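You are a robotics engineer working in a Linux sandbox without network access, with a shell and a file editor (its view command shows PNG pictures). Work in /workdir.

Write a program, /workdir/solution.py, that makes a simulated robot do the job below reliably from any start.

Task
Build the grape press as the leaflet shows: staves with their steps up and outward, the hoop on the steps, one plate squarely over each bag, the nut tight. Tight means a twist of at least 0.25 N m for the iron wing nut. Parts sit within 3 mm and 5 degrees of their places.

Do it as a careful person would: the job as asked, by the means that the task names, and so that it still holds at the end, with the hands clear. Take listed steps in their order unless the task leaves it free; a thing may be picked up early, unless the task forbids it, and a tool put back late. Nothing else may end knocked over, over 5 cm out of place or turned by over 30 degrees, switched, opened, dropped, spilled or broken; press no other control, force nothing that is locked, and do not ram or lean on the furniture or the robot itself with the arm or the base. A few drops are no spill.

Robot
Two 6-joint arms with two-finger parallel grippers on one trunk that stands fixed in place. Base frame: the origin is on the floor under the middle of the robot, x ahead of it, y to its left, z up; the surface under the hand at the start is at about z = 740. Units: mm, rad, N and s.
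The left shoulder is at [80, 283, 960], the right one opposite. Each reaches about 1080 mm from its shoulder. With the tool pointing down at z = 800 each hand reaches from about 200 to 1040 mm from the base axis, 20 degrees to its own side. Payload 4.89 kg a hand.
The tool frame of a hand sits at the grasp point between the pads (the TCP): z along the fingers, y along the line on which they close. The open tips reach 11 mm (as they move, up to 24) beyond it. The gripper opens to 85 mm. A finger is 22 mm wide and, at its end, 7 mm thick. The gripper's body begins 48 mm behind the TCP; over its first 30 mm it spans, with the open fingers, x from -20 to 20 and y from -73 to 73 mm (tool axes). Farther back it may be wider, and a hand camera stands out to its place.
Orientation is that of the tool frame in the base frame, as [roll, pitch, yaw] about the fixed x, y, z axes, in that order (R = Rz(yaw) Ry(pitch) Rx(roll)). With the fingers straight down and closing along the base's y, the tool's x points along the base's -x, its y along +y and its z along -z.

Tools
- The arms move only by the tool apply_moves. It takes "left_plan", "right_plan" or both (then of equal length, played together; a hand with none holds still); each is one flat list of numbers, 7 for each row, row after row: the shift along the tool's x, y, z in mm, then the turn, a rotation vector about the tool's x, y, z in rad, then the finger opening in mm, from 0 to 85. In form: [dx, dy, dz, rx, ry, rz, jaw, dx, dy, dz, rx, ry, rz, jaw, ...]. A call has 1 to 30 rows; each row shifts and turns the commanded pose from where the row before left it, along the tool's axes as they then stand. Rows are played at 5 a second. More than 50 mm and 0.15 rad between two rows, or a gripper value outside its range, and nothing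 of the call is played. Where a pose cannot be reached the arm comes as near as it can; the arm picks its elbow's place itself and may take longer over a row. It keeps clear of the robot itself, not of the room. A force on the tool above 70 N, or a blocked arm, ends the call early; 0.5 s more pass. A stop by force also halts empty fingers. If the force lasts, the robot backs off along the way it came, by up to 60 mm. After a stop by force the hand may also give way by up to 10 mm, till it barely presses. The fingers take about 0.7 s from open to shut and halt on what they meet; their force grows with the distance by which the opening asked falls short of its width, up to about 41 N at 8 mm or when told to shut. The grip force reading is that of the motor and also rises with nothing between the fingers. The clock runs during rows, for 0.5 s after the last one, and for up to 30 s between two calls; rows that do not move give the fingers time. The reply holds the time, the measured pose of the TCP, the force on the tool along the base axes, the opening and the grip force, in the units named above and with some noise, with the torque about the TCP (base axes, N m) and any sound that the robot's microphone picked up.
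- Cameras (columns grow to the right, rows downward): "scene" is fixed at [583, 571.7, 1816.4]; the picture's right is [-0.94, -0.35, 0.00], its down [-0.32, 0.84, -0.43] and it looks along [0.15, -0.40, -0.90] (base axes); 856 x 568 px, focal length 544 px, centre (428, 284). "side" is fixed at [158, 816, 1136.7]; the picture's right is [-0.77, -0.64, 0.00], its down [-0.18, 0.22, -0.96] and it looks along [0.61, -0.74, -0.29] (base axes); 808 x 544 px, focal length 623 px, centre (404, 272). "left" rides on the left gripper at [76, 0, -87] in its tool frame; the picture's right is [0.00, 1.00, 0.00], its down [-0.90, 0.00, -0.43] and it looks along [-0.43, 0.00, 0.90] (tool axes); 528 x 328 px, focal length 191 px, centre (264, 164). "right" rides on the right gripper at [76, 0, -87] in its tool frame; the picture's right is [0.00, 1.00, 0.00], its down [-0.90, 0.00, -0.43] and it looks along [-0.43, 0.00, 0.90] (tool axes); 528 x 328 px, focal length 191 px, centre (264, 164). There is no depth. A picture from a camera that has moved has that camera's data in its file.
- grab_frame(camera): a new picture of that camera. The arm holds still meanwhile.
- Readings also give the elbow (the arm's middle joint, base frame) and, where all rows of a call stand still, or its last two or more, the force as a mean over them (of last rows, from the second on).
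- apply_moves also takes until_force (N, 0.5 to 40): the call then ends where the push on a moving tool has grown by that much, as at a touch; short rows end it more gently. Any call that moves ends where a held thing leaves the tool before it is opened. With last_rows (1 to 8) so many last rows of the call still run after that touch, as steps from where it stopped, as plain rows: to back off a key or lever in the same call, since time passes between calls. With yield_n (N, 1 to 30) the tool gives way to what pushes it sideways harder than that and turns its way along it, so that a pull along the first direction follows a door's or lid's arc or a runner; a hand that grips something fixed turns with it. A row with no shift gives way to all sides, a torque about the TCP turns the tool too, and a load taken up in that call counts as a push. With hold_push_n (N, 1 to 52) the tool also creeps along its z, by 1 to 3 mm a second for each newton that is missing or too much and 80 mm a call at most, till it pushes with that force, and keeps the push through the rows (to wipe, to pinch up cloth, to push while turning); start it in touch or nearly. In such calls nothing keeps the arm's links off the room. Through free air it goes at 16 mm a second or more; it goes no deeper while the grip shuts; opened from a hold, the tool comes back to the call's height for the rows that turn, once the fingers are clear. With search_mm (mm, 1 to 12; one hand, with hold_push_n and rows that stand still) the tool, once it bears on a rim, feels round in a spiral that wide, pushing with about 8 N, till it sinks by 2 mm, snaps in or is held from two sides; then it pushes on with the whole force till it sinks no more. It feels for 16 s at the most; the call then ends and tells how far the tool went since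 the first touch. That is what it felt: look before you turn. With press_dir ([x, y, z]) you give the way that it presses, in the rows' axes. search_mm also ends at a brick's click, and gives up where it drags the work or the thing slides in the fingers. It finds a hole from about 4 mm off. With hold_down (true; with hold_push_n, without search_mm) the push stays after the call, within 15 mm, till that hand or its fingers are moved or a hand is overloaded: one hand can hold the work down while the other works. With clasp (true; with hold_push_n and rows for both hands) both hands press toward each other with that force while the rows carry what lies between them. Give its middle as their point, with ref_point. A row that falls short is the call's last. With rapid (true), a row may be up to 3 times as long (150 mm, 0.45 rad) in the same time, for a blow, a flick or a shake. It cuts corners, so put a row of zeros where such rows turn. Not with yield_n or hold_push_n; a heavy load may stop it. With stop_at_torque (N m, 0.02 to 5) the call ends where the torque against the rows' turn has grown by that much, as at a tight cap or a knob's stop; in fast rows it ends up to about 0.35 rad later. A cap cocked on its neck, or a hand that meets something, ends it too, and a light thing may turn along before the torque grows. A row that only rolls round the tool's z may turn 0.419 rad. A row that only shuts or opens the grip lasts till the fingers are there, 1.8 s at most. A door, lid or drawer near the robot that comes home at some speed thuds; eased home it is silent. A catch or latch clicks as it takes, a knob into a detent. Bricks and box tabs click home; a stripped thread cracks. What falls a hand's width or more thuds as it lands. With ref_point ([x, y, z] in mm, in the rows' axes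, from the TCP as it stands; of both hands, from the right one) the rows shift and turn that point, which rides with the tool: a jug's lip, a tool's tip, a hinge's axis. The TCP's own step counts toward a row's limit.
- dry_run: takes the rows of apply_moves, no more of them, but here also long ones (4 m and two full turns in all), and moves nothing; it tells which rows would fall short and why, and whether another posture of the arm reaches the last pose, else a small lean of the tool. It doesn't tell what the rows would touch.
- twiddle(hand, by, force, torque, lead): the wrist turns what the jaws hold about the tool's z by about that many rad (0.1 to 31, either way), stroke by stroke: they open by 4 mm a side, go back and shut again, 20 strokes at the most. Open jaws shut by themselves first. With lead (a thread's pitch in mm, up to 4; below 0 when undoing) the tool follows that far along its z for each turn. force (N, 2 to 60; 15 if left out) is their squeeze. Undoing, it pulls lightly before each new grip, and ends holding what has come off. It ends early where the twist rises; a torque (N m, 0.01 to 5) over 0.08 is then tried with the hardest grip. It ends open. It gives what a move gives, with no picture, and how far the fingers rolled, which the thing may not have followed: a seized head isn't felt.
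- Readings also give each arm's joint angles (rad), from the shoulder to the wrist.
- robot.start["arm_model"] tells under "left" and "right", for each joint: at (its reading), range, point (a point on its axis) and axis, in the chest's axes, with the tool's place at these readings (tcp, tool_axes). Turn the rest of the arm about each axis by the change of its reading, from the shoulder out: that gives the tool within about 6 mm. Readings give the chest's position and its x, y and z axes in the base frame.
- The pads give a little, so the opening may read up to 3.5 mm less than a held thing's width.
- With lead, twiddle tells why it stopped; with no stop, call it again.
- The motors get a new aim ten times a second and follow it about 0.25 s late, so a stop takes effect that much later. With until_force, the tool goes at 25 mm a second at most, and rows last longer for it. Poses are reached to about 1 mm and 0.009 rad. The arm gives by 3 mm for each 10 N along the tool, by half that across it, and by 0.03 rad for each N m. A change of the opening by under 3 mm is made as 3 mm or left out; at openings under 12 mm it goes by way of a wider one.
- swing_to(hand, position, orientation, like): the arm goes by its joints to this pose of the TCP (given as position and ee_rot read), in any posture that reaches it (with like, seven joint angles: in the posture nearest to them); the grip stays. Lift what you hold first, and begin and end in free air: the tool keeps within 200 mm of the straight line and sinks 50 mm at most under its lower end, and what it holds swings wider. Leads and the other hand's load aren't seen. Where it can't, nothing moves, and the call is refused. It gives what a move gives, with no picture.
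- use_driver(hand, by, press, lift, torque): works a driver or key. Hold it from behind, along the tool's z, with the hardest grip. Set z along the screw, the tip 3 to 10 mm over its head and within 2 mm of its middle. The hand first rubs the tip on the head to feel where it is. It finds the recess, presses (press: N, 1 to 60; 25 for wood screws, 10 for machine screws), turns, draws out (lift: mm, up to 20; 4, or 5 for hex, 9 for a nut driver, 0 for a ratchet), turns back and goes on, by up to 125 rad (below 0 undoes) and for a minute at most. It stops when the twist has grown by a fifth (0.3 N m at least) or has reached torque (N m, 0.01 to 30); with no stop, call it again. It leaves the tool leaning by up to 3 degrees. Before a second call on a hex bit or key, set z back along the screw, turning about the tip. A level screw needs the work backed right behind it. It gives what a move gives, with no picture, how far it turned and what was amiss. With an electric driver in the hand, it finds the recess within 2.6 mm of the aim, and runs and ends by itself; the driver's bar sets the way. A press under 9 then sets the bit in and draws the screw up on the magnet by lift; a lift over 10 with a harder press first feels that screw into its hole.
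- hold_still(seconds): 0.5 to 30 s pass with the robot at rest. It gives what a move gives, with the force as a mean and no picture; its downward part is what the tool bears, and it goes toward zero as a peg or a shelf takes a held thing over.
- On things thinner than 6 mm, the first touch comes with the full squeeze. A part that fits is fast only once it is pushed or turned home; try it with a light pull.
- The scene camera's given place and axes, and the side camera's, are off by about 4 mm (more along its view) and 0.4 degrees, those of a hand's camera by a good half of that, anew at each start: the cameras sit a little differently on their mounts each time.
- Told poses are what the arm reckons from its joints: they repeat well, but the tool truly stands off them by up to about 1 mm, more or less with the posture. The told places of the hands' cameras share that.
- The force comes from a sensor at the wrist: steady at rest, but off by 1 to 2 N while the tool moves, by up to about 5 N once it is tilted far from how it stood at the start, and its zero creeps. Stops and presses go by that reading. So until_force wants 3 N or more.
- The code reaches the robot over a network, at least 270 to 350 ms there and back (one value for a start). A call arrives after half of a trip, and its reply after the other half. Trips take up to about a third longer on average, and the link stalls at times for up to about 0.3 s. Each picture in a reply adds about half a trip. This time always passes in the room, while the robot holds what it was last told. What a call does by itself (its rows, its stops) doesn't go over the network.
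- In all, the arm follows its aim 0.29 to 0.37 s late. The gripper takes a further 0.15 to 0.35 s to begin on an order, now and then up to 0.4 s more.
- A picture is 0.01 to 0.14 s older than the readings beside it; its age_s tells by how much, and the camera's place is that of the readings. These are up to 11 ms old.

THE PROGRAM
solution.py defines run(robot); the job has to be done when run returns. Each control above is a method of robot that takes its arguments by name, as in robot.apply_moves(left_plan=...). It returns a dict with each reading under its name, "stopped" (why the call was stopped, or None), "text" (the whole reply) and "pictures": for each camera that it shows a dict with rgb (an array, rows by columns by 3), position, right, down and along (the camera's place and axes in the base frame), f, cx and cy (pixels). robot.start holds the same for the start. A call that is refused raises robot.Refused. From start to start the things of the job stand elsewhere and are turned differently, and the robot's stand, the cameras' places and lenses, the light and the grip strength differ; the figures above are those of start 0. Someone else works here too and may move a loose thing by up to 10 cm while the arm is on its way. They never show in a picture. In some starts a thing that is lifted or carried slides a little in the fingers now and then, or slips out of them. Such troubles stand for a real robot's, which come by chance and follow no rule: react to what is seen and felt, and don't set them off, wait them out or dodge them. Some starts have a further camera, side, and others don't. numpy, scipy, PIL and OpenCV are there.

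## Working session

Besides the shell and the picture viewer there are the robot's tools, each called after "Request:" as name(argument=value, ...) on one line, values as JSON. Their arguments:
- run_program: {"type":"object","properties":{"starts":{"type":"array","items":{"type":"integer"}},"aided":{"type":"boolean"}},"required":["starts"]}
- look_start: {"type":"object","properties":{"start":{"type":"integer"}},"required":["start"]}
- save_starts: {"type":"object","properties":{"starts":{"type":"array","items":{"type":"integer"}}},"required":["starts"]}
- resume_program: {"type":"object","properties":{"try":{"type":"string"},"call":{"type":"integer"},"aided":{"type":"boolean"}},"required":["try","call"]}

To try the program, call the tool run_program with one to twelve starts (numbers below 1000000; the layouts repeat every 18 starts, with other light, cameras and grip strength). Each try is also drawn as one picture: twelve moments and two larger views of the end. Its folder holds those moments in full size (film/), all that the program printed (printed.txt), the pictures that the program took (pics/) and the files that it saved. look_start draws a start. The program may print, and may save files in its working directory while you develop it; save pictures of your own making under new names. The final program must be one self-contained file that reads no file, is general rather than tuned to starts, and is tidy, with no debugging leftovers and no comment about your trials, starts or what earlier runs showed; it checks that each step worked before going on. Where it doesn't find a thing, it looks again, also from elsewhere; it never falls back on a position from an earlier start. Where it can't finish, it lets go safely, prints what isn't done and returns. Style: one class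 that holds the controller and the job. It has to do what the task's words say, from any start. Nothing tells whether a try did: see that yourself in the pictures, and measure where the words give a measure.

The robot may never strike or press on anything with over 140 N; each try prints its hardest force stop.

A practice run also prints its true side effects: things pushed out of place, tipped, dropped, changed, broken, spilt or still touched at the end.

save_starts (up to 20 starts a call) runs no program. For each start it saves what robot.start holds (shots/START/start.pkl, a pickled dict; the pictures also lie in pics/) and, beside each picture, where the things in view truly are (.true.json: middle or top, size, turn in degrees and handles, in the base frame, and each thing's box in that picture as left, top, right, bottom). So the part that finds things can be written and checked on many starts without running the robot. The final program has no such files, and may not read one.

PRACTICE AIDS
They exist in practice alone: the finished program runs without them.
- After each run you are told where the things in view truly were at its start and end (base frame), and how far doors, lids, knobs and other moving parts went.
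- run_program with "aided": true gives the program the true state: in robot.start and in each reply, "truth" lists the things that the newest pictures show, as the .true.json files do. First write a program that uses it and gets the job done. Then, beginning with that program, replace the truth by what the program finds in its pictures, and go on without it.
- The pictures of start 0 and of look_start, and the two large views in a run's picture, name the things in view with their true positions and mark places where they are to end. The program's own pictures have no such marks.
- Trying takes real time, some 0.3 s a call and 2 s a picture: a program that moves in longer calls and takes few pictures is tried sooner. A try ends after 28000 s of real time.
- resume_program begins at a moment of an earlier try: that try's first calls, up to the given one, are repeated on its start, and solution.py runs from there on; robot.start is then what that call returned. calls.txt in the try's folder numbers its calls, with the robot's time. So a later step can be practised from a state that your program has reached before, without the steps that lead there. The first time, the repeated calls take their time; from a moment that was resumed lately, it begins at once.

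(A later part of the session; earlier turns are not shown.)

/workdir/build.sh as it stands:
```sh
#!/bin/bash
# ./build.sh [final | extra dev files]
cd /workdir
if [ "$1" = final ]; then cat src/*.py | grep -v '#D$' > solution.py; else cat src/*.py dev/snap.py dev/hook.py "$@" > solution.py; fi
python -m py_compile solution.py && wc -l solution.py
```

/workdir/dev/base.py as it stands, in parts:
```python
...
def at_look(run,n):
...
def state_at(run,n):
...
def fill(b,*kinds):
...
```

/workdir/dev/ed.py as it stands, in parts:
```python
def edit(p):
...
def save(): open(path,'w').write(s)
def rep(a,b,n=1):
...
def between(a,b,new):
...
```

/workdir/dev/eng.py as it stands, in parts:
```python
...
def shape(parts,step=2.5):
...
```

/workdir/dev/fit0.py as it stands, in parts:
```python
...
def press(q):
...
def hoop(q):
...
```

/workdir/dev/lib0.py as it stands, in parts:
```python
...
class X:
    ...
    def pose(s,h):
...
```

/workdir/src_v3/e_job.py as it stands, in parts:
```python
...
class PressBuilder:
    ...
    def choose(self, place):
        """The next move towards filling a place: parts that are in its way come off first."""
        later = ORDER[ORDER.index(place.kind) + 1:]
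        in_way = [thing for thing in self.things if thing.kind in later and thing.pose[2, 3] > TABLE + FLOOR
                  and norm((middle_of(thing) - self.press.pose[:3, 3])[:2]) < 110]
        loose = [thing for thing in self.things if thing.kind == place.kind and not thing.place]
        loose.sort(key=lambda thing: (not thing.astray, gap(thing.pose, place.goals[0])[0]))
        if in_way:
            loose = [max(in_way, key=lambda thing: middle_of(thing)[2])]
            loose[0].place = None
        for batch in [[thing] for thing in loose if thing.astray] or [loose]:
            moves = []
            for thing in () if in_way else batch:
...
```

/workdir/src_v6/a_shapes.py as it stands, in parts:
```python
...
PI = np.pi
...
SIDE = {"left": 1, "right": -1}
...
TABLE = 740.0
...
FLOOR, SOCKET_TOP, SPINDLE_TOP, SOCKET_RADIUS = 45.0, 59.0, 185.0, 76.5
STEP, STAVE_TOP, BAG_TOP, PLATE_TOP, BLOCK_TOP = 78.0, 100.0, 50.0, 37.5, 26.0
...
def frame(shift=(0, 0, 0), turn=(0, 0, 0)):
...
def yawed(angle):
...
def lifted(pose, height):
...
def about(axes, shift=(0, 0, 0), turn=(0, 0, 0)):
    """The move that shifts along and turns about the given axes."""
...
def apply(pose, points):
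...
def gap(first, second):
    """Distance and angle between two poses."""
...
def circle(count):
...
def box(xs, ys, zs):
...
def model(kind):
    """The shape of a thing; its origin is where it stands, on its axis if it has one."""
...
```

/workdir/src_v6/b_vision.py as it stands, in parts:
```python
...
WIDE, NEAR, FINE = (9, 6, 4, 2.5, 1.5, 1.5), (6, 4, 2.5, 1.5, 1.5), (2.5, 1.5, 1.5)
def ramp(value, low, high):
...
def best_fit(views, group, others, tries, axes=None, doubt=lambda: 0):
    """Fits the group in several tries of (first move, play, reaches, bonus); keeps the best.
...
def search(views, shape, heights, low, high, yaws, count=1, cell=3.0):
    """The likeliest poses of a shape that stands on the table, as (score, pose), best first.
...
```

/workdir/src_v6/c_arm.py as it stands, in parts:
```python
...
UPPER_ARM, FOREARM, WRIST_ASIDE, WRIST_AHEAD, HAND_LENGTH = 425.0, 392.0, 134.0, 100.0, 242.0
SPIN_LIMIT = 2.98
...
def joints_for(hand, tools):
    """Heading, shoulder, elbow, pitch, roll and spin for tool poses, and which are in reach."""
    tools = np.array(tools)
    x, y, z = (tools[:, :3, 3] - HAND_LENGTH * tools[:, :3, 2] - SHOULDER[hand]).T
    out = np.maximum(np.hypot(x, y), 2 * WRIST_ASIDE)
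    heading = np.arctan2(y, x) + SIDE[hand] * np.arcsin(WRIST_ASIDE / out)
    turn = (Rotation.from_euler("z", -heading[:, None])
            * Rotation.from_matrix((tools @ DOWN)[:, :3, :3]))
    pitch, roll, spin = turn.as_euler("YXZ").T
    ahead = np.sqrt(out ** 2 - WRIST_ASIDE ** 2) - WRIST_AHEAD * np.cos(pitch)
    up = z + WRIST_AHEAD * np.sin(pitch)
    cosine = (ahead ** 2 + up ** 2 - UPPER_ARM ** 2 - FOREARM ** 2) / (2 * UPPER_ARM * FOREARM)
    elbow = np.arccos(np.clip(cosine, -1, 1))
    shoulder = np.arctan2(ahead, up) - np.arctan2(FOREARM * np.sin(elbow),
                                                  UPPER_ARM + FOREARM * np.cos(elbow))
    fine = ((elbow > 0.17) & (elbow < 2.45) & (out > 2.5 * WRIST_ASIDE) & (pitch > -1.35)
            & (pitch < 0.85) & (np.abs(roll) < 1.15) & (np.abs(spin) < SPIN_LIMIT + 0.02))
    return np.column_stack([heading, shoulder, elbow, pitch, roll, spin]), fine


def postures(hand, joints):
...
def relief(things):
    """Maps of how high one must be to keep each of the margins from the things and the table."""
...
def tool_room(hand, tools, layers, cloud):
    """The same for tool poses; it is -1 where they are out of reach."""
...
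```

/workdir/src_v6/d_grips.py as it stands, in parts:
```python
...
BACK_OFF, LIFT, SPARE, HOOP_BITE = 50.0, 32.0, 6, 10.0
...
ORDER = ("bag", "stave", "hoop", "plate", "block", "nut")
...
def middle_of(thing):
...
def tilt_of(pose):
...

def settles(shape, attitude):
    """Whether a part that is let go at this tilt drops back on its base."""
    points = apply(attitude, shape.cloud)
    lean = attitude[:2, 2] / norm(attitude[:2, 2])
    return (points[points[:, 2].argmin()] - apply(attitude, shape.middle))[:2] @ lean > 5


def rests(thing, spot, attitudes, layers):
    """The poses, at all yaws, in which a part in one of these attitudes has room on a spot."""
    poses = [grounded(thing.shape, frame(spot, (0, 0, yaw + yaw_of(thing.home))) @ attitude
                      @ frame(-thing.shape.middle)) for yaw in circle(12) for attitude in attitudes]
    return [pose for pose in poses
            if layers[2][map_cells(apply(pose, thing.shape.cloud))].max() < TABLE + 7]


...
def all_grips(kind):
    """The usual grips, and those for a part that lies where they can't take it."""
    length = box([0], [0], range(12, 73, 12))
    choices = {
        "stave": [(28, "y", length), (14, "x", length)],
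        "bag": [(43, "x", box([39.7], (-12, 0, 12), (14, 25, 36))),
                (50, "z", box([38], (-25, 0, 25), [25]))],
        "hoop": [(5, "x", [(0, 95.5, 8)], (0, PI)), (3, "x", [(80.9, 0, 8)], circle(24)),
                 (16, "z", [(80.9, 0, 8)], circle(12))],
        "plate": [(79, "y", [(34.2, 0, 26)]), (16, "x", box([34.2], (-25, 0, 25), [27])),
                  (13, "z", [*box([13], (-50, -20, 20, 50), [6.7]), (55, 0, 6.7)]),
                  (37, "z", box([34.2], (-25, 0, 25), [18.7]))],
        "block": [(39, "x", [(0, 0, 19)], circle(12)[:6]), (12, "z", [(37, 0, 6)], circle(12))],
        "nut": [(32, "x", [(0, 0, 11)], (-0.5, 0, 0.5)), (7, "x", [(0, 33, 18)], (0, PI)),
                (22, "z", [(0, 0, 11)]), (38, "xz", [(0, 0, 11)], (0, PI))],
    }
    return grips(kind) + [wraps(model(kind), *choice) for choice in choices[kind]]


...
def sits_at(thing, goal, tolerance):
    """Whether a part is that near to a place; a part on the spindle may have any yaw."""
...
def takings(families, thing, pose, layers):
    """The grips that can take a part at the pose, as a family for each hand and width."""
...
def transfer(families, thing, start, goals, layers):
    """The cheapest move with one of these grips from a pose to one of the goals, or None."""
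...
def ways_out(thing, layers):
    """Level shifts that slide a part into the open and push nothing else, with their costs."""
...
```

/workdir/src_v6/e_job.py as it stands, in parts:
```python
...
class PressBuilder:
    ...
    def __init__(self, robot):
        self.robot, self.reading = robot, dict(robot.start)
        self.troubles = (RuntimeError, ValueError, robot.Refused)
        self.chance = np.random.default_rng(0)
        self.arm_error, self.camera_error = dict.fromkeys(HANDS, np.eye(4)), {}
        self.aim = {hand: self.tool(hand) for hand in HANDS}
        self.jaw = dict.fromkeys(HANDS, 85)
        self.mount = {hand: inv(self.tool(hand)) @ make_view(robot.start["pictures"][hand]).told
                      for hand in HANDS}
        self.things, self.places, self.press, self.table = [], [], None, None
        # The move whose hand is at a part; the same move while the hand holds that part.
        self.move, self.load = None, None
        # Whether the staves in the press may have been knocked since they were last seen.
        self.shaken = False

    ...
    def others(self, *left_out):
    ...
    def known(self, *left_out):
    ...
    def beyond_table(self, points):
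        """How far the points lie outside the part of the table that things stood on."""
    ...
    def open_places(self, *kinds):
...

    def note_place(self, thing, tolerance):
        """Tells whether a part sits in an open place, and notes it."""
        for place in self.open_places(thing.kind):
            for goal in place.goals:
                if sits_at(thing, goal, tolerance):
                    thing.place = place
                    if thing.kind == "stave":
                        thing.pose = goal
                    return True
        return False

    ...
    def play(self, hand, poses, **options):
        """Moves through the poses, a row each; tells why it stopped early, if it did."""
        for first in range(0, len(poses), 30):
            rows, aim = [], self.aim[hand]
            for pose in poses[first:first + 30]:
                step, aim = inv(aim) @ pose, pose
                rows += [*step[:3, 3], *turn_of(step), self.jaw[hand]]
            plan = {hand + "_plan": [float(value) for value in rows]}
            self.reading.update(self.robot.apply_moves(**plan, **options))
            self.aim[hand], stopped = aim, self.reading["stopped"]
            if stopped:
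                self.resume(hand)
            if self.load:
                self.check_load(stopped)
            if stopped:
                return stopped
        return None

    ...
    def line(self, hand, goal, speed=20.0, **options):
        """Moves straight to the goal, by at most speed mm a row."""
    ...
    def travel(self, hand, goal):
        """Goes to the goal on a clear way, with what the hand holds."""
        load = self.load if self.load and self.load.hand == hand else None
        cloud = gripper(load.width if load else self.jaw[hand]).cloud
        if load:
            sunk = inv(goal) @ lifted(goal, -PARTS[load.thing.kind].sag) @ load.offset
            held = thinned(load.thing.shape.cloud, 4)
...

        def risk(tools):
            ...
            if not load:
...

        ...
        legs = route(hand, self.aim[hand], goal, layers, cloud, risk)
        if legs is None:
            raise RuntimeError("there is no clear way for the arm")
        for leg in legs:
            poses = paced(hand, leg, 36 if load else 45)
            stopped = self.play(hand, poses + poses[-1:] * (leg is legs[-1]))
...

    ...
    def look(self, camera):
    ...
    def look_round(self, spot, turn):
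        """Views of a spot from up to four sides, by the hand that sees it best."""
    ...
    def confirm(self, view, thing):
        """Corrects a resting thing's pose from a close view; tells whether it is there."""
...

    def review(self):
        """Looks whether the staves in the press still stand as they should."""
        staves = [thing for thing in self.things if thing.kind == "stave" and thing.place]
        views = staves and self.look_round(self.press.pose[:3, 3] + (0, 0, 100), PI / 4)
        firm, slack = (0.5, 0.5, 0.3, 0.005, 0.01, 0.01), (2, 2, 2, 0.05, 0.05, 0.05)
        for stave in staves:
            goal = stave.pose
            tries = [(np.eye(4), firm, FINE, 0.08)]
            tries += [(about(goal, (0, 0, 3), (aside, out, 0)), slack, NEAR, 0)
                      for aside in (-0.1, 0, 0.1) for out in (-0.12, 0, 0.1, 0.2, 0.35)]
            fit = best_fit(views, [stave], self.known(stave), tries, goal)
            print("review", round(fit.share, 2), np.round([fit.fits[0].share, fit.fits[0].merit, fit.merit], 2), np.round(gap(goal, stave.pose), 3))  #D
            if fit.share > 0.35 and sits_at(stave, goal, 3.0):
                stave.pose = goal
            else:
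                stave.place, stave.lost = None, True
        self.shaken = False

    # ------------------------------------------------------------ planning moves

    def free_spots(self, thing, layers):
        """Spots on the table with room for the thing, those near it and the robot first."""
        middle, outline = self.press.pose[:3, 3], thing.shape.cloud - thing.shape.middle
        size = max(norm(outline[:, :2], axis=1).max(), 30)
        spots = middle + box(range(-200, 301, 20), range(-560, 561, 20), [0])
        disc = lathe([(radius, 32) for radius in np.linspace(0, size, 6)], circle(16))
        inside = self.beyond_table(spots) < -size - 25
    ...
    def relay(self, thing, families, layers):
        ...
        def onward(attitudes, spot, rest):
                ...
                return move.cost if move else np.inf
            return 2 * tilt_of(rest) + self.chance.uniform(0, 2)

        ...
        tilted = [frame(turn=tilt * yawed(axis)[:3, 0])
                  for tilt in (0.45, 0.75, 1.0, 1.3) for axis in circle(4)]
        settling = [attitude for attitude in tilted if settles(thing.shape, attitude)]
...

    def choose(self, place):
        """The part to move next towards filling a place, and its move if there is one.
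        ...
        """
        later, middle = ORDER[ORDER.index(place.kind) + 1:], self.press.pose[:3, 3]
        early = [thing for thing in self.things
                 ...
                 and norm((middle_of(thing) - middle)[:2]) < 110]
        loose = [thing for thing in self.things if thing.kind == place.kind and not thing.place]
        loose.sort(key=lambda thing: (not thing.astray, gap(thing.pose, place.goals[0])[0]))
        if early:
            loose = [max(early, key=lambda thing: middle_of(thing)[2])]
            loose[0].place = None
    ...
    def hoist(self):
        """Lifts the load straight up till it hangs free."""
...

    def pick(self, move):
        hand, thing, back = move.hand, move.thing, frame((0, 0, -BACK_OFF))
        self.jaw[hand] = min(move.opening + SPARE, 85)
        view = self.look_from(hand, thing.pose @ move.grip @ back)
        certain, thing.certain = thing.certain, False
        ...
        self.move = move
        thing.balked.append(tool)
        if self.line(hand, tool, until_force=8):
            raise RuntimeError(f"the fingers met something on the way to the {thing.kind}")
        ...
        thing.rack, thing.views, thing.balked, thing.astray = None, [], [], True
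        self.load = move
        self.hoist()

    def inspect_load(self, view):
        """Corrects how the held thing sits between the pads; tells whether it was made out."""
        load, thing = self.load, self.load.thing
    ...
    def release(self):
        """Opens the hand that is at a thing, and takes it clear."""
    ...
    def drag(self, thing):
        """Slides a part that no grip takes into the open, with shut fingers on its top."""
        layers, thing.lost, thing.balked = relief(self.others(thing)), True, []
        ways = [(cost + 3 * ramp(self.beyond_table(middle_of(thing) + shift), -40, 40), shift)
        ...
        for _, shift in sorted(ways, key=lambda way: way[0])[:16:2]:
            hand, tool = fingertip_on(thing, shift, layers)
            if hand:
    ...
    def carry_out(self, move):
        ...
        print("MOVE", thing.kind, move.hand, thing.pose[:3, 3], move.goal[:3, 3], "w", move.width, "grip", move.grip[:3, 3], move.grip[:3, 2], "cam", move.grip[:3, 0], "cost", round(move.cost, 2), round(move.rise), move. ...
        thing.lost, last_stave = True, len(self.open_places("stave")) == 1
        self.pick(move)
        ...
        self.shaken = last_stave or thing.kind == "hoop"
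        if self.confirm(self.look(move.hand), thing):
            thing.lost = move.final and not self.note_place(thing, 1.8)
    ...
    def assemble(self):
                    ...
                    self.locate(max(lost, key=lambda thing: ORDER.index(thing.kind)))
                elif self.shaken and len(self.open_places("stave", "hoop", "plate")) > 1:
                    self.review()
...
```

```bash
cd /workdir; cat > /tmp/e1.py <<'E'
exec(open('/workdir/dev/ed.py').read())
edit('src/c_arm.py')
rep('''    fine = ((elbow > 0.17) & (elbow < 2.45) & (out > 2.5 * WRIST_ASIDE) & (pitch > -1.35)
            & (pitch < 0.85) & (np.abs(roll) < 1.15) & (np.abs(spin) < SPIN_LIMIT + 0.02))
''','''    fine = ((elbow > 0.17) & (elbow < 2.45) & (out > 2.5 * WRIST_ASIDE) & (pitch > -1.35)
            & (pitch < 0.85) & (np.abs(roll) < 1.15) & (np.abs(spin) < SPIN_LIMIT + 0.02))
    # Turned farther inward, the arm meets the trunk or the other arm.
    fine &= (SIDE[hand] * heading > -1.1) & (SIDE[hand] * roll < 1.08)
''')
save()
edit('src/d_grips.py')
between('def settles(','def rests(','''def settles(shape, attitude):
    """Whether a part that is let go at this tilt rolls back on its base."""
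    points, down = shape.cloud - shape.cloud.mean(axis=0), -attitude[2, :3]
    for _ in range(200):
        foot = points[(points @ down).argmax()]
        aside = foot - (foot @ down) * down
        down = down - 0.015 * aside / (norm(aside) + 1e-9)
        down /= norm(down)
    return down[2] < -0.99


''')
rep('''(50, "z", box([38], (-25, 0, 25), [25]))],''','''(50, "z", box((28, 38), (-25, 0, 25), [25]))],''')
save()
edit('src/e_job.py')
rep('''            self.aim[hand], stopped = aim, self.reading["stopped"]
''','''            self.aim[hand], stopped = aim, self.reading["stopped"]
            if "out of reach" in self.reading["text"]:
                stopped = stopped or "a pose is out of reach"
''')
rep('''        if legs is None:
            raise''','''        if legs is None:
            if tool_room(hand, [self.aim[hand]], layers, cloud)[0] < 4:
                self.line(hand, lifted(self.aim[hand], LIFT), until_force=8)
            raise''')
rep('''    def note_place(self''','''    def in_press(self, thing):
        off = middle_of(thing) - self.press.pose[:3, 3]
        return thing.kind in ORDER and off[2] > FLOOR and norm(off[:2]) < 110

    def note_place(self''')
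rep('''        # Whether the staves in the press may''','''        # Whether the parts in the press may''')
between('    def review(self):','    # ------------------------------------------------------------ planning moves','''    def review(self):
        """Looks whether the parts in the press still sit as they should."""
        inside = [thing for thing in self.things if self.in_press(thing)]
        tidy = all(thing.place for thing in inside)
        due = {"stave": len(self.open_places("stave", "hoop", "plate")) > 1, "hoop": tidy,
               "plate": tidy and self.open_places("block")}
        parts = [thing for thing in inside if thing.place and due.get(thing.kind)]
        views = parts and self.look_round(self.press.pose[:3, 3] + (0, 0, 100), PI / 4)
        firm, slack = (0.5, 0.5, 0.3, 0.005, 0.01, 0.01), (2, 2, 2, 0.05, 0.05, 0.05)
        for part in parts:
            before = part.pose
            if part.kind == "stave":
                bonus, moves = 0.08, [about(before, (0, 0, 3), (aside, out, 0)) for aside, out
                                      in box((-0.1, 0, 0.1), (-0.12, 0, 0.1, 0.2, 0.35), [0])[:, :2]]
            else:
                bonus, moves = 0.02, [frame(3 * yawed(angle)[:3, 0]) for angle in circle(6)]
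            tries = [(np.eye(4), firm, FINE, bonus)] + [(move, slack, NEAR, 0) for move in moves]
            fit = best_fit(views, [part], self.known(part), tries, before)
            print("review", part.kind, round(fit.share, 2), np.round([fit.fits[0].share, fit.fits[0].merit, fit.merit], 2), np.round(gap(before, part.pose), 3))  #D
            if fit.share < 0.35 or not any(sits_at(part, goal, 3.0) for goal in part.place.goals):
                part.place, part.lost = None, True
            elif part.kind == "stave":
                part.pose = before
        self.shaken = False

''')
rep('''                  for tilt in (0.45, 0.75, 1.0, 1.3) for axis in circle(4)]''','''                  for tilt in (0.45, 0.6, 0.75, 1.0, 1.3) for axis in circle(4)]''')
rep('''    def choose(self, place):''','''    def centring(self, hoop, place):
        """The move that shifts a hoop on leaning staves to its place, or None."""
        layers = relief(self.others(hoop))
        goals = [goal for goal in place.goals if sits_at(hoop, goal, 8)]
        families = goals and takings(all_grips("hoop"), hoop, hoop.pose, layers)
        move = transfer(families, hoop, hoop.pose, goals, layers)
        if move:
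            move.final, move.rise = True, 0
        return move

    def choose(self, place):''')
between('''        later, middle = ORDER[ORDER.index(place.kind) + 1:]''','''        loose = [thing for thing in self.things if thing.kind == place.kind''','''        later = ORDER[ORDER.index(place.kind) + 1:]
        early = [thing for thing in self.things if thing.kind in later and self.in_press(thing)]
''')
rep('''        if early:
            loose = [max(''','''        move = self.centring(loose[0], place) if place.kind == "hoop" else None
        if move:
            return move.thing, move
        if early:
            loose = [max(''')
rep('''    def pick(self, move):
        hand, thing, back = move.hand, move.thing, frame((0, 0, -BACK_OFF))
        self.jaw[hand] = min(move.opening + SPARE, 85)
''','''    def grasp(self, move):
        hand, thing, back = move.hand, move.thing, frame((0, 0, -BACK_OFF))
        self.jaw[hand] = min(move.opening + SPARE, 85)
        thing.balked.append(thing.pose @ move.grip)
''')
rep('''        thing.balked.append(tool)
''','')
rep('''        self.load = move
        self.hoist()

    def inspect''','''
    def inspect''')
between('''        thing.lost, last_stave = True''','''        if self.confirm(self.look(move.hand), thing):''','''        thing.lost = True
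        upsetting = (thing.kind == "hoop" or self.in_press(thing)
                     or len(self.open_places("stave")) == 1)
        self.grasp(move)
        if move.rise:
            self.load = move
            self.hoist()
            (self.seat if move.final else self.set_down)()
        else:
            self.line(move.hand, move.goal @ inv(move.offset), until_force=15)
            thing.pose = move.goal
        self.release()
        self.shaken = upsetting
''')
rep('''                elif self.shaken and len(self.open_places("stave", "hoop", "plate")) > 1:''','''                elif self.shaken:''')
save()
E
python /tmp/e1.py; grep -n "^def box" -A6 src/a_shapes.py; cat > dev/t_rel2.py <<'E'
exec(open('/workdir/dev/base.py').read())
for kind in ('bag','nut','plate','block','stave','hoop'):
    print(kind,[[int(settles(model(kind),frame(turn=t*yawed(a)[:3,0]))) for t in (0.45,0.6,0.75,1,1.3)] for a in circle(4)])
for run,n,kind in (('029_start6',50,'bag'),('029_start6',73,'bag'),('029_start6',96,'bag'),('029_start17',88,'bag'),('029_start17',141,'bag'),('029_start17',208,'bag'),('028_start8',518,'nut'),('028_start10',49,'bag'),('028_start8',686,'nut'),('028_start8',68,'bag'),('028_start12',608,'nut'),('028_start9',725,'nut'),('028_start9',439,'plate')):
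    b=state_at(run,n);t=[q for q in b.things if q.kind==kind and q.astray and not q.place][0];t0=time.time();t.balked=[]
    m=b.choose(b.open_places(kind)[0])[1]
    print(run,n,kind,t.pose[:3,2],m and (m.hand,m.width,m.goal[:3,3].round(),round(tilt_of(m.goal),2),(inv(m.goal)@(0,0,1,0))[:3].round(2),round(m.cost,1),(m.goal@m.grip)[:3,2].round(2),m.grip[:3,3].round()),f'{time.time()-t0:.0f}s')
E
python dev/t_rel2.py
```

```text
82:def box(xs, ys, zs):
83-    return np.array(list(itertools.product(xs, ys, zs)), float)
84-
85-
86-def slab(outline, half_width):
87-    return np.array([(x, y, z) for x, z in outline for y in (-half_width, half_width)], float)
88-
bag [[1, 1, 1, 1, 0], [1, 1, 0, 0, 0], [1, 1, 1, 1, 0], [0, 0, 0, 0, 0]]
nut [[1, 1, 1, 1, 1], [1, 1, 1, 0, 0], [1, 1, 1, 1, 1], [1, 1, 1, 0, 0]]
plate [[1, 1, 1, 1, 1], [1, 1, 1, 1, 0], [1, 1, 1, 1, 1], [1, 1, 1, 0, 0]]
block [[1, 1, 1, 1, 1], [1, 1, 1, 1, 1], [1, 1, 1, 1, 1], [1, 1, 1, 1, 1]]
stave [[0, 0, 0, 0, 0], [0, 0, 0, 0, 0], [0, 0, 0, 0, 0], [0, 0, 0, 0, 0]]
hoop [[1, 1, 1, 1, 1], [1, 1, 1, 1, 1], [1, 1, 1, 1, 1], [1, 1, 1, 1, 1]]
029_start6 50 bag [-0.67 -0.74  0.1 ] ('left', 50, array([512., 317., 773.]), np.float64(0.6), array([-0.56,  0.  ,  0.83]), np.float64(3.9), array([ 0.21,  0.8 , -0.56]), array([18., 25., 25.])) 1s
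029_start6 73 bag [ 0.69 -0.72  0.08] ('left', 50, array([512., 408., 773.]), np.float64(0.6), array([-0.56,  0.  ,  0.83]), np.float64(3.4), array([ 0.21, -0.8 , -0.56]), array([18., -0., 25.])) 2s
029_start6 96 bag [-0.98 -0.2   0.02] ('left', 50, array([512., 317., 773.]), np.float64(0.6), array([-0.56,  0.  ,  0.83]), np.float64(3.0), array([ 0.21,  0.8 , -0.56]), array([18.,  0., 25.])) 3s
029_start17 88 bag [-0.97  0.23  0.01] ('left', 50, array([920.,  77., 773.]), np.float64(0.6), array([-0.56,  0.  ,  0.83]), np.float64(3.0), array([ 0.  , -0.83, -0.56]), array([18., -0., 25.])) 3s
029_start17 141 bag [-0.05  1.    0.03] ('right', 50, array([ 976., -291.,  773.]), np.float64(0.6), array([-0.56,  0.  ,  0.83]), np.float64(4.0), array([ 0.41,  0.71, -0.56]), array([18.,  0., 25.])) 1s
029_start17 208 bag [0.94 0.35 0.03] None 0s
028_start8 518 nut [ 0.84 -0.54 -0.  ] ('right', 22, array([ 719., -310.,  763.]), np.float64(0.75), array([-0.  , -0.68,  0.73]), np.float64(3.9), array([ 0.77,  0.42, -0.48]), array([-13., -13.,  11.])) 2s
028_start10 49 bag [ 0.29 -0.95  0.09] ('right', 50, array([ 894., -150.,  774.]), np.float64(0.75), array([ 0.  , -0.68,  0.73]), np.float64(4.2), array([ 0.35,  0.87, -0.34]), array([19., -5., 25.])) 2s
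028_start8 686 nut [ 0.51 -0.36 -0.79] ('right', 38, array([ 687., -305.,  783.]), np.float64(1.3), array([0.  , 0.96, 0.27]), np.float64(4.6), array([ 0.54,  0.66, -0.53]), array([-7., 12.,  1.])) 2s
028_start8 68 bag [ 0.73 -0.69  0.  ] ('right', 50, array([ 760., -367.,  773.]), np.float64(0.6), array([-0.56,  0.  ,  0.83]), np.float64(4.0), array([-0.26,  0.8 , -0.55]), array([18., -3., 25.])) 2s
028_start12 608 nut [ 0.15 -0.61 -0.78] ('right', 38, array([ 608., -327.,  783.]), np.float64(1.3), array([-0.  , -0.96,  0.27]), np.float64(4.6), array([ 0.45,  0.72, -0.53]), array([  7., -12.,   1.])) 2s
028_start9 725 nut [ 0.11  0.61 -0.79] ('right', 38, array([ 618., -375.,  783.]), np.float64(1.3), array([-0.  , -0.96,  0.27]), np.float64(5.0), array([ 0.49,  0.69, -0.53]), array([ -7., -12.,   1.])) 2s
028_start9 439 plate [ 0.96 -0.02 -0.28] ('right', 13, array([ 893., -187.,  777.]), np.float64(0.6), array([-0.56,  0.  ,  0.83]), np.float64(3.3), array([ 0.58,  0.58, -0.56]), array([-1., 20.,  7.])) 5s
```

```bash
cd /workdir; cat > /tmp/e2.py <<'E'
exec(open('/workdir/dev/ed.py').read())
edit('src/e_job.py')
rep('''            return 2 * tilt_of(rest) + self.chance.uniform(0, 2)''','''            height = apply(rest, thing.shape.middle)[2] - TABLE
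            return tilt_of(rest) + height / 12 + self.chance.uniform(0, 2)''')
between('''        layers, thing.lost, thing.balked = relief(self.others(thing)), True, []''','''            hand, tool = fingertip_on''','''        def cost(way):
            end = middle_of(thing) + way[1]
            return (way[0] + 3 * ramp(self.beyond_table(end), -40, 40)
                    + 2 * ramp(norm(end[:2]), 850, 1100))

        layers, thing.lost, thing.balked = relief(self.others(thing)), True, []
        for _, shift in sorted(ways_out(thing, layers) if thing.astray else [], key=cost)[:16:2]:
''')
rep('''                bonus, moves = 0.08, [about(before, (0, 0, 3), (aside, out, 0)) for aside, out
                                      in box((-0.1, 0, 0.1), (-0.12, 0, 0.1, 0.2, 0.35), [0])[:, :2]]
''','''                leans = box((-0.1, 0, 0.1), (-0.12, 0, 0.1, 0.2, 0.35), [0])
                bonus, moves = 0.08, [about(before, (0, 0, 3), lean) for lean in leans]
''')
save()
E
python /tmp/e2.py; cat > dev/t_rev.py <<'E'
exec(open('/workdir/dev/base.py').read())
import re
def review_at(run,ks,fix=None):
    vs=[]
    for k in ks: b,v=at_look(run,k);vs.append(v)
    b.look_round=lambda *a:vs
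    if fix: fix(b)
    import io,contextlib
    f=io.StringIO()
    with contextlib.redirect_stdout(f): b.review()
    L=f.getvalue().splitlines();print(run,ks[0],' | '.join(l for l in L if 'stave' not in l and not re.search(r' 1[78]\d\.\d$',l)),[t.kind for t in b.things if t.lost]);return b
if __name__=='__main__':
  for run in sys.argv[1:]:
    txt=open(f'/workdir/runs/{run}/printed.txt').read()
    m=re.search(r'==== STEP plate after call (\d+)',txt)
    if not m: continue
    n=int(m.group(1));ks=[k for k in [int(f[-8:-4]) for f in sorted(glob.glob(f'/workdir/runs/{run}/look_*.pkl'))] if k<=n][-4:]
    review_at(run,ks)
E
python dev/t_rev.py 027_start29 027_start30 027_start31 027_start32 027_start33 027_start34 027_start36 027_start37 > /tmp/o1.txt & python dev/t_rev.py 029_start1 029_start5 029_start11 029_start13 029_start14 029_start15 029_start17 > /tmp/o2.txt; wait; cat /tmp/o1.txt /tmp/o2.txt
```

```text
027_start29 303 review hoop 0.82 [0.82 0.78 0.78] [0.51 0.  ] | off place hoop [ 0.65 -0.05  0.24] 0.3 []
027_start30 306 review hoop 0.81 [0.81 0.79 0.79] [0.41 0.  ] | off place hoop [0.18 0.07 0.09] 0.2 []
027_start31 315 review hoop 0.76 [0.76 0.79 0.79] [0.92 0.  ] | off place hoop [ 0.48 -0.16  0.46] 0.1 []
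027_start32 318 review hoop 0.74 [0.74 0.72 0.72] [0.24 0.  ] | off place hoop [ 0.45 -0.05  0.08] 0.1 []
027_start33 315 review hoop 0.76 [0.76 0.82 0.82] [0.26 0.  ] | off place hoop [-0.12  0.9   0.12] 0.4 []
027_start34 300 review hoop 0.83 [0.83 0.81 0.81] [0.59 0.  ] | off place hoop [-0.39  0.05 -0.49] 0.4 []
027_start36 318 review hoop 0.87 [0.87 0.87 0.87] [0.68 0.  ] | off place hoop [ 0.01 -0.28  0.67] 0.1 []
027_start37 429 review hoop 0.69 [0.69 0.7  0.7 ] [0.26 0.  ] | off place hoop [-0.1  -0.31 -0.11] 1.3 []
029_start1 529 review hoop 0.75 [0.75 0.79 0.79] [0.97 0.  ] | off place hoop [0.46 0.31 0.53] 0.4 []
029_start5 314 review hoop 0.72 [0.72 0.78 0.78] [0.09 0.  ] | off place hoop [ 0.09 -0.23  0.05] 0.2 []
029_start11 636 review hoop 0.78 [0.78 0.81 0.81] [0.23 0.01] | off place hoop [1.   0.02 0.08] 0.6 []
029_start13 499 review hoop 0.78 [0.78 0.8  0.8 ] [0.51 0.  ] | off place hoop [ 0.18 -0.08  0.33] 0.2 []
029_start14 535 review hoop 0.67 [0.67 0.69 0.69] [0.2 0. ] | off place hoop [-0.07  0.26 -0.07] 0.2 []
029_start15 429 review hoop 0.69 [0.69 0.69 0.69] [0.71 0.01] | off place hoop [ 0.75 -0.62  0.18] 0.5 []
029_start17 687 review hoop 0.79 [0.79 0.83 0.83] [0.47 0.  ] | off place hoop [-0.32 -0.76  0.44] 0.4 []
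```

```bash
cd /workdir; cat > dev/t_rev2.py <<'E'
exec(open('/workdir/dev/t_rev.py').read().split("if __name__")[0])
def fix(b):
    t=[t for t in b.things if t.kind=='block'][0];t.pose=t.home;t.lost=False
b=review_at('029_start15',[500,502,504,506],fix)
for t in b.things: t.lost=False
t,m=b.choose(b.open_places(*ORDER)[0]);print(t.kind,m and (m.hand,m.width,m.rise,m.grip[:3,3],m.grip[:3,2],m.goal[:3,3],m.cost))
blk=[t for t in b.things if t.kind=='block'][0];fill(b,'block');t,m=b.choose(b.open_places(*ORDER)[0]);print(t.kind,m and (m.hand,m.width,m.rise,m.grip[:3,3],m.grip[:3,2],m.goal[:3,3],m.cost))
def fix(b):
    t=[t for t in b.things if t.kind=='nut'][0];t.pose=t.home;t.lost=False
ks=[k for k in [int(f[-8:-4]) for f in sorted(glob.glob(f'/workdir/runs/029_start5/look_*.pkl'))] if k<=388][-4:]
review_at('029_start5',ks,fix)
E
python dev/t_rev2.py; python dev/t_plan.py 007_start0 008_start5 008_start13 | cut -c1-200
```

```text
029_start15 500 review plate 0.62 [0.62 0.73 0.73] [0.89 0.01] | off place plate [ 0.71 -0.74  0.03] 0.6 | review plate 0.58 [0.58 0.66 0.66] [0.47 0.01] | off place plate [ 0.09 -0.02  0.19] 0.7 | review hoop 0.65 [0.36 0.43 0.62] [5.13 0.01] | off place hoop [ 5.4  -1.49  0.91] 0.7 ['hoop']
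off place hoop [ 5.4  -1.49  0.91] 0.7
off place hoop [ 5.4  -1.49  0.91] 179.3
hoop ('right', 5, 0, array([  -0.  , -111.71,   17.36]), array([ 0.  ,  0.87, -0.5 ]), array([700.69,  51.29, 863.  ]), np.float64(4.549173801437311))
off place hoop [ 5.4  -1.49  0.91] 0.7
off place hoop [ 5.4  -1.49  0.91] 179.3
hoop ('right', 5, 0, array([  -0.  , -111.71,   17.36]), array([ 0.  ,  0.87, -0.5 ]), array([700.69,  51.29, 863.  ]), np.float64(4.549173801437311))
029_start5 382 review hoop 0.76 [0.76 0.78 0.78] [0.15 0.  ] | off place hoop [ 0.09 -0.13 -0.02] 0.2 []
007_start0 25 1s
   hoop left [768. 419.] [750.  -1.] w 27 [ -0. -92.  29.] [ 0.  0. -1.] 1.32 0.4s  2
   {'bag': {(32, 32)}, 'stave': {(35, 33), (71, 33)}, 'hoop': {(47, 51)}, 'plate': {(32, 111)}, 'block': {(32, 71)}, 'nut': {(32, 33)}}
   off: hoop left 27 [767.87 419.33 740.  ] 2.3827015527324114 1.4s
008_start5 25 0s
   hoop left [703. 342.] [649.  -0.] w 27 [ -0. -92.  29.] [ 0.  0. -1.] 1.33 0.4s  2
   {'bag': {(32, 32)}, 'stave': {(35, 33)}, 'hoop': {(47, 51)}, 'plate': {(32, 111)}, 'block': {(32, 71)}, 'nut': {(32, 33)}}
   off: hoop right 27 [703.27 342.34 740.  ] 2.3672207810948187 2.2s
008_start13 25 0s
   hoop left [663. 411.] [650.  50.] w 27 [ -0. -92.  29.] [ 0.  0. -1.] 1.30 0.5s  3
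   {'bag': {(32, 32)}, 'stave': {(35, 33)}, 'hoop': {(47, 51)}, 'plate': {(32, 111)}, 'block': {(32, 71)}, 'nut': {(32, 33)}}
   off: hoop left 27 [809.72 329.56 740.  ] 2.379853433146404 3.2s
```

```bash
cd /workdir; cat dev/x_rec.py dev/mkres.py
```

```text
def dev_run(robot):
    b=resumed(robot);b.troubles=(RuntimeError,ValueError,robot.Refused);n=len(b.open_places(*ORDER));choose=b.choose
    def my_choose(place):
        if len(b.open_places(*ORDER))<n: raise KeyError
        return choose(place)
    b.choose=my_choose
    try: b.assemble()
    except KeyError: print('The dev end: placed')
    except RuntimeError as e: print('Stopped',e)
    b.withdraw()
# mkres.py statefile...  -> dev/res.py with the states embedded (chosen by the robot's time)
import sys,base64,zlib,pickle
exec(open('/workdir/dev/base.py').read())
D={}
for f in sys.argv[1:]:
    b=PressBuilder.__new__(PressBuilder);restore(b,open(f,'rb').read())
    for t in b.things:
        t.views=[]
    D[float(b.reading['t'])]=base64.b64encode(zlib.compress(snapshot(b))).decode();print(f,b.reading['t'],len(D[float(b.reading['t'])]))
open('/workdir/dev/res.py','w').write(f'''
def resumed(robot):
    import base64,zlib
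    D={D!r}
    b=PressBuilder.__new__(PressBuilder);restore(b,zlib.decompress(base64.b64decode(D[min(D,key=lambda t:abs(t-robot.start['t']))])));b.robot=robot
    b.troubles=(RuntimeError,robot.Refused)
    b.reading.update({{k:v for k,v in robot.start.items() if k!='pictures'}});return b
''')
```

```bash
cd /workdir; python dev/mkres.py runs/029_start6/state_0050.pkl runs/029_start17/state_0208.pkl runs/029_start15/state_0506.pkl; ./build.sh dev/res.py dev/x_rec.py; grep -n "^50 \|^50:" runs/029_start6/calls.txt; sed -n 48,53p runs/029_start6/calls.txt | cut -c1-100
```

```text
runs/029_start6/state_0050.pkl 141.4 8548
runs/029_start17/state_0208.pkl 577.8 8896
runs/029_start15/state_0506.pkl 1265.0 9264
2083 solution.py
50:50 141.7 s grab_frame
48 136.0 s grab_frame
49 141.4 s apply_moves
50 141.7 s grab_frame
51 154.8 s apply_moves
52 155.3 s grab_frame
53 157.1 s apply_moves
```

Request:
resume_program(try="029_start6", call=50, aided=true)

```text
start 6: the program ran to its end; ended at 308 s after 62 calls; force stops 0; side effects: none; picture: runs/030_start6/film.png
truly, at the start (base frame, mm): stave middle [608.0, 226.0, 796.0], turned 179.0 degrees; stave middle [654.0, 226.0, 796.0], turned 179.0 degrees; stave middle [700.0, 225.0, 796.0], turned 179.0 degrees; stave middle [746.0, 224.0, 796.0], turned 179.0 degrees; stave middle [792.0, 223.0, 796.0], turned 179.0 degrees; stave middle [838.0, 222.0, 796.0], turned 179.0 degrees; stave middle [576.0, -143.0, 796.0], turned 176.0 degrees; stave middle [622.0, -145.0, 796.0], turned 176.0 degrees; stave middle [668.0, -148.0, 796.0], turned 176.0 degrees; stave middle [714.0, -151.0, 796.0], turned 176.0 degrees; stave middle [760.0, -154.0, 796.0], turned 176.0 degrees; stave middle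 [805.0, -157.0, 796.0], turned 176.0 degrees; iron hoop middle [712.0, 458.0, 748.0], turned -152.0 degrees; grape bag middle [527.0, 362.0, 765.0], turned -75.0 degrees; half plate middle [565.0, -300.0, 759.0], turned 37.0 degrees; grape bag middle [800.0, -44.0, 765.0], turned 144.0 degrees
truly, at the end (base frame, mm): stave middle [608.0, 227.0, 796.0], turned 179.0 degrees; stave middle [654.0, 226.0, 796.0], turned 179.0 degrees; stave middle [695.0, 225.0, 796.0], turned 179.0 degrees; stave middle [752.0, 224.0, 796.0], turned 179.0 degrees; stave middle [792.0, 224.0, 796.0], turned 179.0 degrees; stave middle [838.0, 223.0, 796.0], turned 179.0 degrees; stave middle [576.0, -143.0, 796.0], turned 176.0 degrees; stave middle [622.0, -145.0, 796.0], turned 176.0 degrees; stave middle [668.0, -148.0, 796.0], turned 176.0 degrees; stave middle [714.0, -151.0, 796.0], turned 176.0 degrees; stave middle [760.0, -154.0, 796.0], turned 176.0 degrees; stave middle [805.0, -157.0, 796.0], turned 176.0 degrees; iron hoop middle [712.0, 458.0, 748.0], turned -152.0 degrees; grape bag middle [690.0, 49.0, 810.0], turned -90.0 degrees; half plate middle [565.0, -300.0, 759.0], turned 37.0 degrees; grape bag middle [800.0, -44.0, 765.0], turned 144.0 degrees
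```

Request:
resume_program(try="029_start17", call=208, aided=true)

```text
start 17: the program ran to its end; ended at 1123 s after 172 calls; force stops 0; side effects: none; picture: runs/031_start17/film.png
truly, at the start (base frame, mm): stave middle [551.0, 227.0, 796.0], turned 180.0 degrees; stave middle [597.0, 226.0, 796.0], turned 180.0 degrees; stave middle [643.0, 226.0, 796.0], turned 180.0 degrees; stave middle [689.0, 226.0, 796.0], turned 180.0 degrees; stave middle [735.0, 225.0, 796.0], turned 180.0 degrees; stave middle [781.0, 225.0, 796.0], turned 180.0 degrees; stave middle [568.0, -118.0, 796.0], turned 175.0 degrees; stave middle [614.0, -122.0, 796.0], turned 175.0 degrees; stave middle [660.0, -126.0, 796.0], turned 175.0 degrees; stave middle [706.0, -131.0, 796.0], turned 175.0 degrees; stave middle [752.0, -135.0, 796.0], turned 175.0 degrees; stave middle [797.0, -139.0, 796.0], turned 175.0 degrees; iron hoop middle [727.0, 418.0, 748.0], turned -11.0 degrees; grape bag middle [539.0, 432.0, 765.0], turned 62.0 degrees; half plate middle [701.0, -263.0, 759.0], turned -94.0 degrees; grape bag middle [541.0, -254.0, 765.0], turned -91.0 degrees
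truly, at the end (base frame, mm): stave middle [551.0, 227.0, 796.0], turned 180.0 degrees; stave middle [597.0, 226.0, 796.0], turned 180.0 degrees; stave middle [643.0, 226.0, 796.0], turned 180.0 degrees; stave middle [689.0, 226.0, 796.0], turned 180.0 degrees; stave middle [735.0, 225.0, 796.0], turned 180.0 degrees; stave middle [781.0, 225.0, 796.0], turned 180.0 degrees; stave middle [568.0, -118.0, 796.0], turned 175.0 degrees; stave middle [614.0, -122.0, 796.0], turned 175.0 degrees; stave middle [660.0, -126.0, 796.0], turned 175.0 degrees; stave middle [706.0, -131.0, 796.0], turned 175.0 degrees; stave middle [752.0, -135.0, 796.0], turned 175.0 degrees; stave middle [797.0, -139.0, 796.0], turned 175.0 degrees; iron hoop middle [727.0, 418.0, 748.0], turned -11.0 degrees; grape bag middle [660.0, 50.0, 810.0], turned -87.0 degrees; half plate middle [701.0, -263.0, 759.0], turned -94.0 degrees; grape bag middle [740.0, 49.0, 810.0], turned -90.0 degrees
```

Request:
resume_program(try="029_start15", call=506, aided=true)

```text
start 15: the program ran to its end; ended at 1521 s after 78 calls; force stops 0; side effects: none; picture: runs/032_start15/film.png
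truly, at the start (base frame, mm): stave middle [667.0, 285.0, 796.0], turned 161.0 degrees; stave middle [711.0, 270.0, 796.0], turned 161.0 degrees; stave middle [754.0, 254.0, 796.0], turned 161.0 degrees; stave middle [798.0, 239.0, 796.0], turned 161.0 degrees; stave middle [841.0, 224.0, 796.0], turned 161.0 degrees; stave middle [884.0, 208.0, 796.0], turned 161.0 degrees; stave middle [568.0, -74.0, 796.0], turned 164.0 degrees; stave middle [612.0, -87.0, 796.0], turned 164.0 degrees; stave middle [657.0, -99.0, 796.0], turned 164.0 degrees; stave middle [701.0, -112.0, 796.0], turned 164.0 degrees; stave middle [745.0, -124.0, 796.0], turned 164.0 degrees; stave middle [789.0, -137.0, 796.0], turned 164.0 degrees; iron hoop middle [754.0, 518.0, 748.0], turned 165.0 degrees; grape bag middle [554.0, 417.0, 765.0], turned -99.0 degrees; half plate middle [751.0, -471.0, 759.0], turned -180.0 degrees; grape bag middle [593.0, -276.0, 765.0], turned 118.0 degrees
truly, at the end (base frame, mm): stave middle [720.0, 123.0, 835.0], turned 75.0 degrees; stave middle [626.0, 30.0, 835.0], turned -165.0 degrees; stave middle [627.0, 70.0, 835.0], turned 165.0 degrees; stave middle [773.0, 69.0, 835.0], turned 15.0 degrees; stave middle [753.0, 104.0, 835.0], turned 46.0 degrees; stave middle [680.0, 123.0, 835.0], turned 106.0 degrees; stave middle [681.0, -24.0, 835.0], turned -105.0 degrees; stave middle [646.0, -4.0, 835.0], turned -136.0 degrees; stave middle [646.0, 104.0, 835.0], turned 135.0 degrees; stave middle [720.0, -24.0, 835.0], turned -75.0 degrees; stave middle [754.0, -3.0, 835.0], turned -45.0 degrees; stave middle [773.0, 31.0, 835.0], turned -15.0 degrees; iron hoop middle [701.0, 49.0, 872.0], turned 90.0 degrees; grape bag middle [740.0, 50.0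, 810.0], turned -90.0 degrees; half plate middle [734.0, 50.0, 854.0], turned -90.0 degrees; grape bag middle [660.0, 50.0, 810.0], turned 90.0 degrees
```

```bash
cd /workdir; for r in 030_start6 031_start17 032_start15; do echo == $r; grep "^MOVE\|^locate\|^Trying\|^DRAG\|^The \|^review [hp]\|^confirm\|out of reach\|^Stopped" runs/$r/printed.txt | cut -c1-200; done
```

```text
== 030_start6
MOVE bag left [802.77 171.61 798.73] [536.89 316.94 772.9 ] w 50 grip [17.64 25.   25.  ] [ 1. -0.  0.] cam [ 0.  1. -0.] cost 7.01 32 False
confirm bag 0.67 [2.73 0.02]
confirm bag 0.34 [4.7  0.02]
locate bag 0.68 [519.57 382.37 760.68] [ 0.27 -0.96  0.02] [-0.08 -0.05 -1.  ] spot [524.7  362.46 755.3 ] hover -2.0
MOVE bag left [516.06 408.3  799.93] [536.89 407.99 772.9 ] w 50 grip [17.64 -0.   25.  ] [ 1.  0. -0.] cam [ 0. -1.  0.] cost 5.0 32 False
confirm bag 0.71 [0.57 0.02]
confirm bag 0.16 [0.88 0.  ]
locate bag 0.77 [531.17 385.99 765.  ] [0. 0. 1.] [-0.24 -0.97  0.  ] spot [524.7  362.46 755.3 ] hover -0.8
MOVE bag left [540.74 424.82 740.  ] [650.06  50.11 785.  ] w 43 grip [39.7  28.62 40.83] [-0.   -0.59 -0.81] cam [-0.   -0.81  0.59] cost 3.69 32 True
confirm bag 0.8 [0.25 0.01]
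confirm bag 0.62 [1.27 0.01]
The dev end: placed
== 031_start17
DRAG bag right [-30.   -51.96   0.  ] [ 984.73 -202.45  808.17] [ 0.25  0.   -0.97]
locate bag 0.8 [ 988.44 -203.48  761.07] [0.94 0.33 0.02] [ 0.04 -0.08 -1.  ] spot [ 956.03 -255.42  755.3 ] hover -1.5
DRAG bag right [-30.   -51.96   0.  ] [ 987.32 -202.37  808.28] [ 0.25  0.   -0.97]
locate bag 0.8 [ 990.42 -202.91  760.68] [0.94 0.33 0.02] [ 0.05 -0.07 -1.  ] spot [ 958.44 -255.44  755.3 ] hover -1.9
DRAG bag right [-30.   -51.96   0.  ] [ 984.69 -201.09  807.64] [ 0.25  0.   -0.97]
locate bag 0.81 [ 992.19 -202.72  761.15] [0.93 0.36 0.01] [ 0.04 -0.08 -1.  ] spot [ 960.42 -254.87  755.3 ] hover -1.3
DRAG bag right [-30.   -51.96   0.  ] [ 982.1  -202.33  808.04] [ 0.25  0.   -0.97]
locate bag 0.82 [ 993.73 -200.34  761.42] [0.9  0.43 0.  ] [ 0.04 -0.08 -1.  ] spot [ 962.19 -254.68  755.3 ] hover -1.0
DRAG bag right [-35.   -60.62   0.  ] [ 985.08 -202.24  808.55] [ 0.25  0.   -0.97]
locate bag 0.82 [ 995.66 -198.96  761.02] [0.89 0.46 0.  ] [ 0.05 -0.08 -1.  ] spot [ 958.73 -260.96  755.3 ] hover -1.5
DRAG bag right [-35.   -60.62   0.  ] [ 986.96 -192.79  807.48] [ 0.25  0.   -0.97]
locate bag 0.81 [ 995.97 -199.58  760.76] [0.87 0.49 0.01] [ 0.06 -0.07 -1.  ] spot [ 960.66 -259.59  755.3 ] hover -1.8
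DRAG bag right [-35.   -60.62   0.  ] [ 987.19 -201.82  807.84] [ 0.25  0.   -0.97]
locate bag 0.78 [ 997.62 -197.57  761.57] [-0.85 -0.53  0.  ] [ 0.05 -0.08 -1.  ] spot [ 960.97 -260.21  755.3 ] hover -0.9
MOVE bag right [1016.71 -180.88  801.35] [912.29 -22.17 767.81] w 50 grip [ 17.14 -35.86  25.  ] [ 0.71  0.71 -0.  ] cam [ 0.71 -0.71  0.  ] cost 8.13 32 False
confirm bag 0.45 [0.36 0.02]
confirm bag 0.13 [0.44 0.01]
locate bag 0.75 [978.21   5.17 761.22] [0.7  0.71 0.03] [-0.04  0.09 -1.  ] spot [939.87  10.05 755.3 ] hover -1.5
MOVE bag left [962.18 -16.04 800.18] [916.31  50.87 772.9 ] w 50 grip [14.69  7.68 25.  ] [ 0.87 -0.5   0.  ] cam [-0.5  -0.87  0.  ] cost 6.72 32 False
confirm bag 0.74 [0.28 0.01]
confirm bag 0.23 [5.75 0.09]
locate bag 0.81 [932.78  31.44 765.  ] [0. 0. 1.] [ 0.34 -0.94  0.  ] spot [939.87  10.05 755.3 ] hover -0.8
MOVE bag left [919.11  69.03 740.  ] [699.87  50.05 785.  ] w 43 grip [ 39.7  -28.46  40.29] [-0.    0.21 -0.98] cam [-0.    0.98  0.21] cost 4.26 32 True
confirm bag 0.78 [0.15 0.  ]
confirm bag 0.82 [2.   0.05]
locate bag 0.82 [659.86  49.71 809.37] [0. 0. 1.] [-1.   -0.05  0.  ] spot [660.02  49.83 800.3 ] hover -5.0
The dev end: placed
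== 032_start15
MOVE block right [757.17  50.89 904.98] [920.69  25.63 760.88] w 12 grip [ 45.32 -22.06   6.  ] [-0.97  0.26  0.  ] cam [-0.26 -0.97  0.  ] cost 5.58 32 False
confirm block 0.84 [0.94 0.01]
confirm block 0.11 [0.66 0.01]
locate block 0.94 [914.59   5.62 753.  ] [0. 0. 1.] [-1.    0.06  0.  ] spot [920.69  31.29 755.3 ] hover -0.8
review plate 0.63 [0.63 0.75 0.75] [0.47 0.01]
review plate 0.79 [0.73 0.78 0.78] [0.9  0.03]
review hoop 0.78 [0.4  0.46 0.74] [4.35 0.01]
locate hoop 0.74 [705.64  50.01 871.45] [0. 0. 1.] [ 1.   -0.01  0.  ] spot [705.47  50.04 870.  ] hover -22.4
MOVE hoop right [705.64  50.01 863.45] [700.69  51.29 863.  ] w 5 grip [  -0.   -111.71   17.36] [ 0.    0.87 -0.5 ] cam [0.   0.5  0.87] cost 4.55 0 True
confirm hoop 0.87 [1.16 0.  ]
confirm hoop 0.87 [0.66 0.  ]
review plate 0.77 [0.77 0.76 0.76] [0.48 0.01]
review plate 0.76 [0.76 0.74 0.74] [0.28 0.  ]
review hoop 0.71 [0.71 0.7  0.7 ] [1.06 0.  ]
MOVE block right [914.59   5.62 740.  ] [700.69  51.29 872.5 ] w 39 grip [ 3.96  2.29 37.3 ] [-0.18 -0.1  -0.98] cam [ 0.85  0.49 -0.21] cost 0.47 71 True
confirm block 0.86 [0.16 0.  ]
confirm block 0.83 [0.62 0.  ]
The dev end: placed
```

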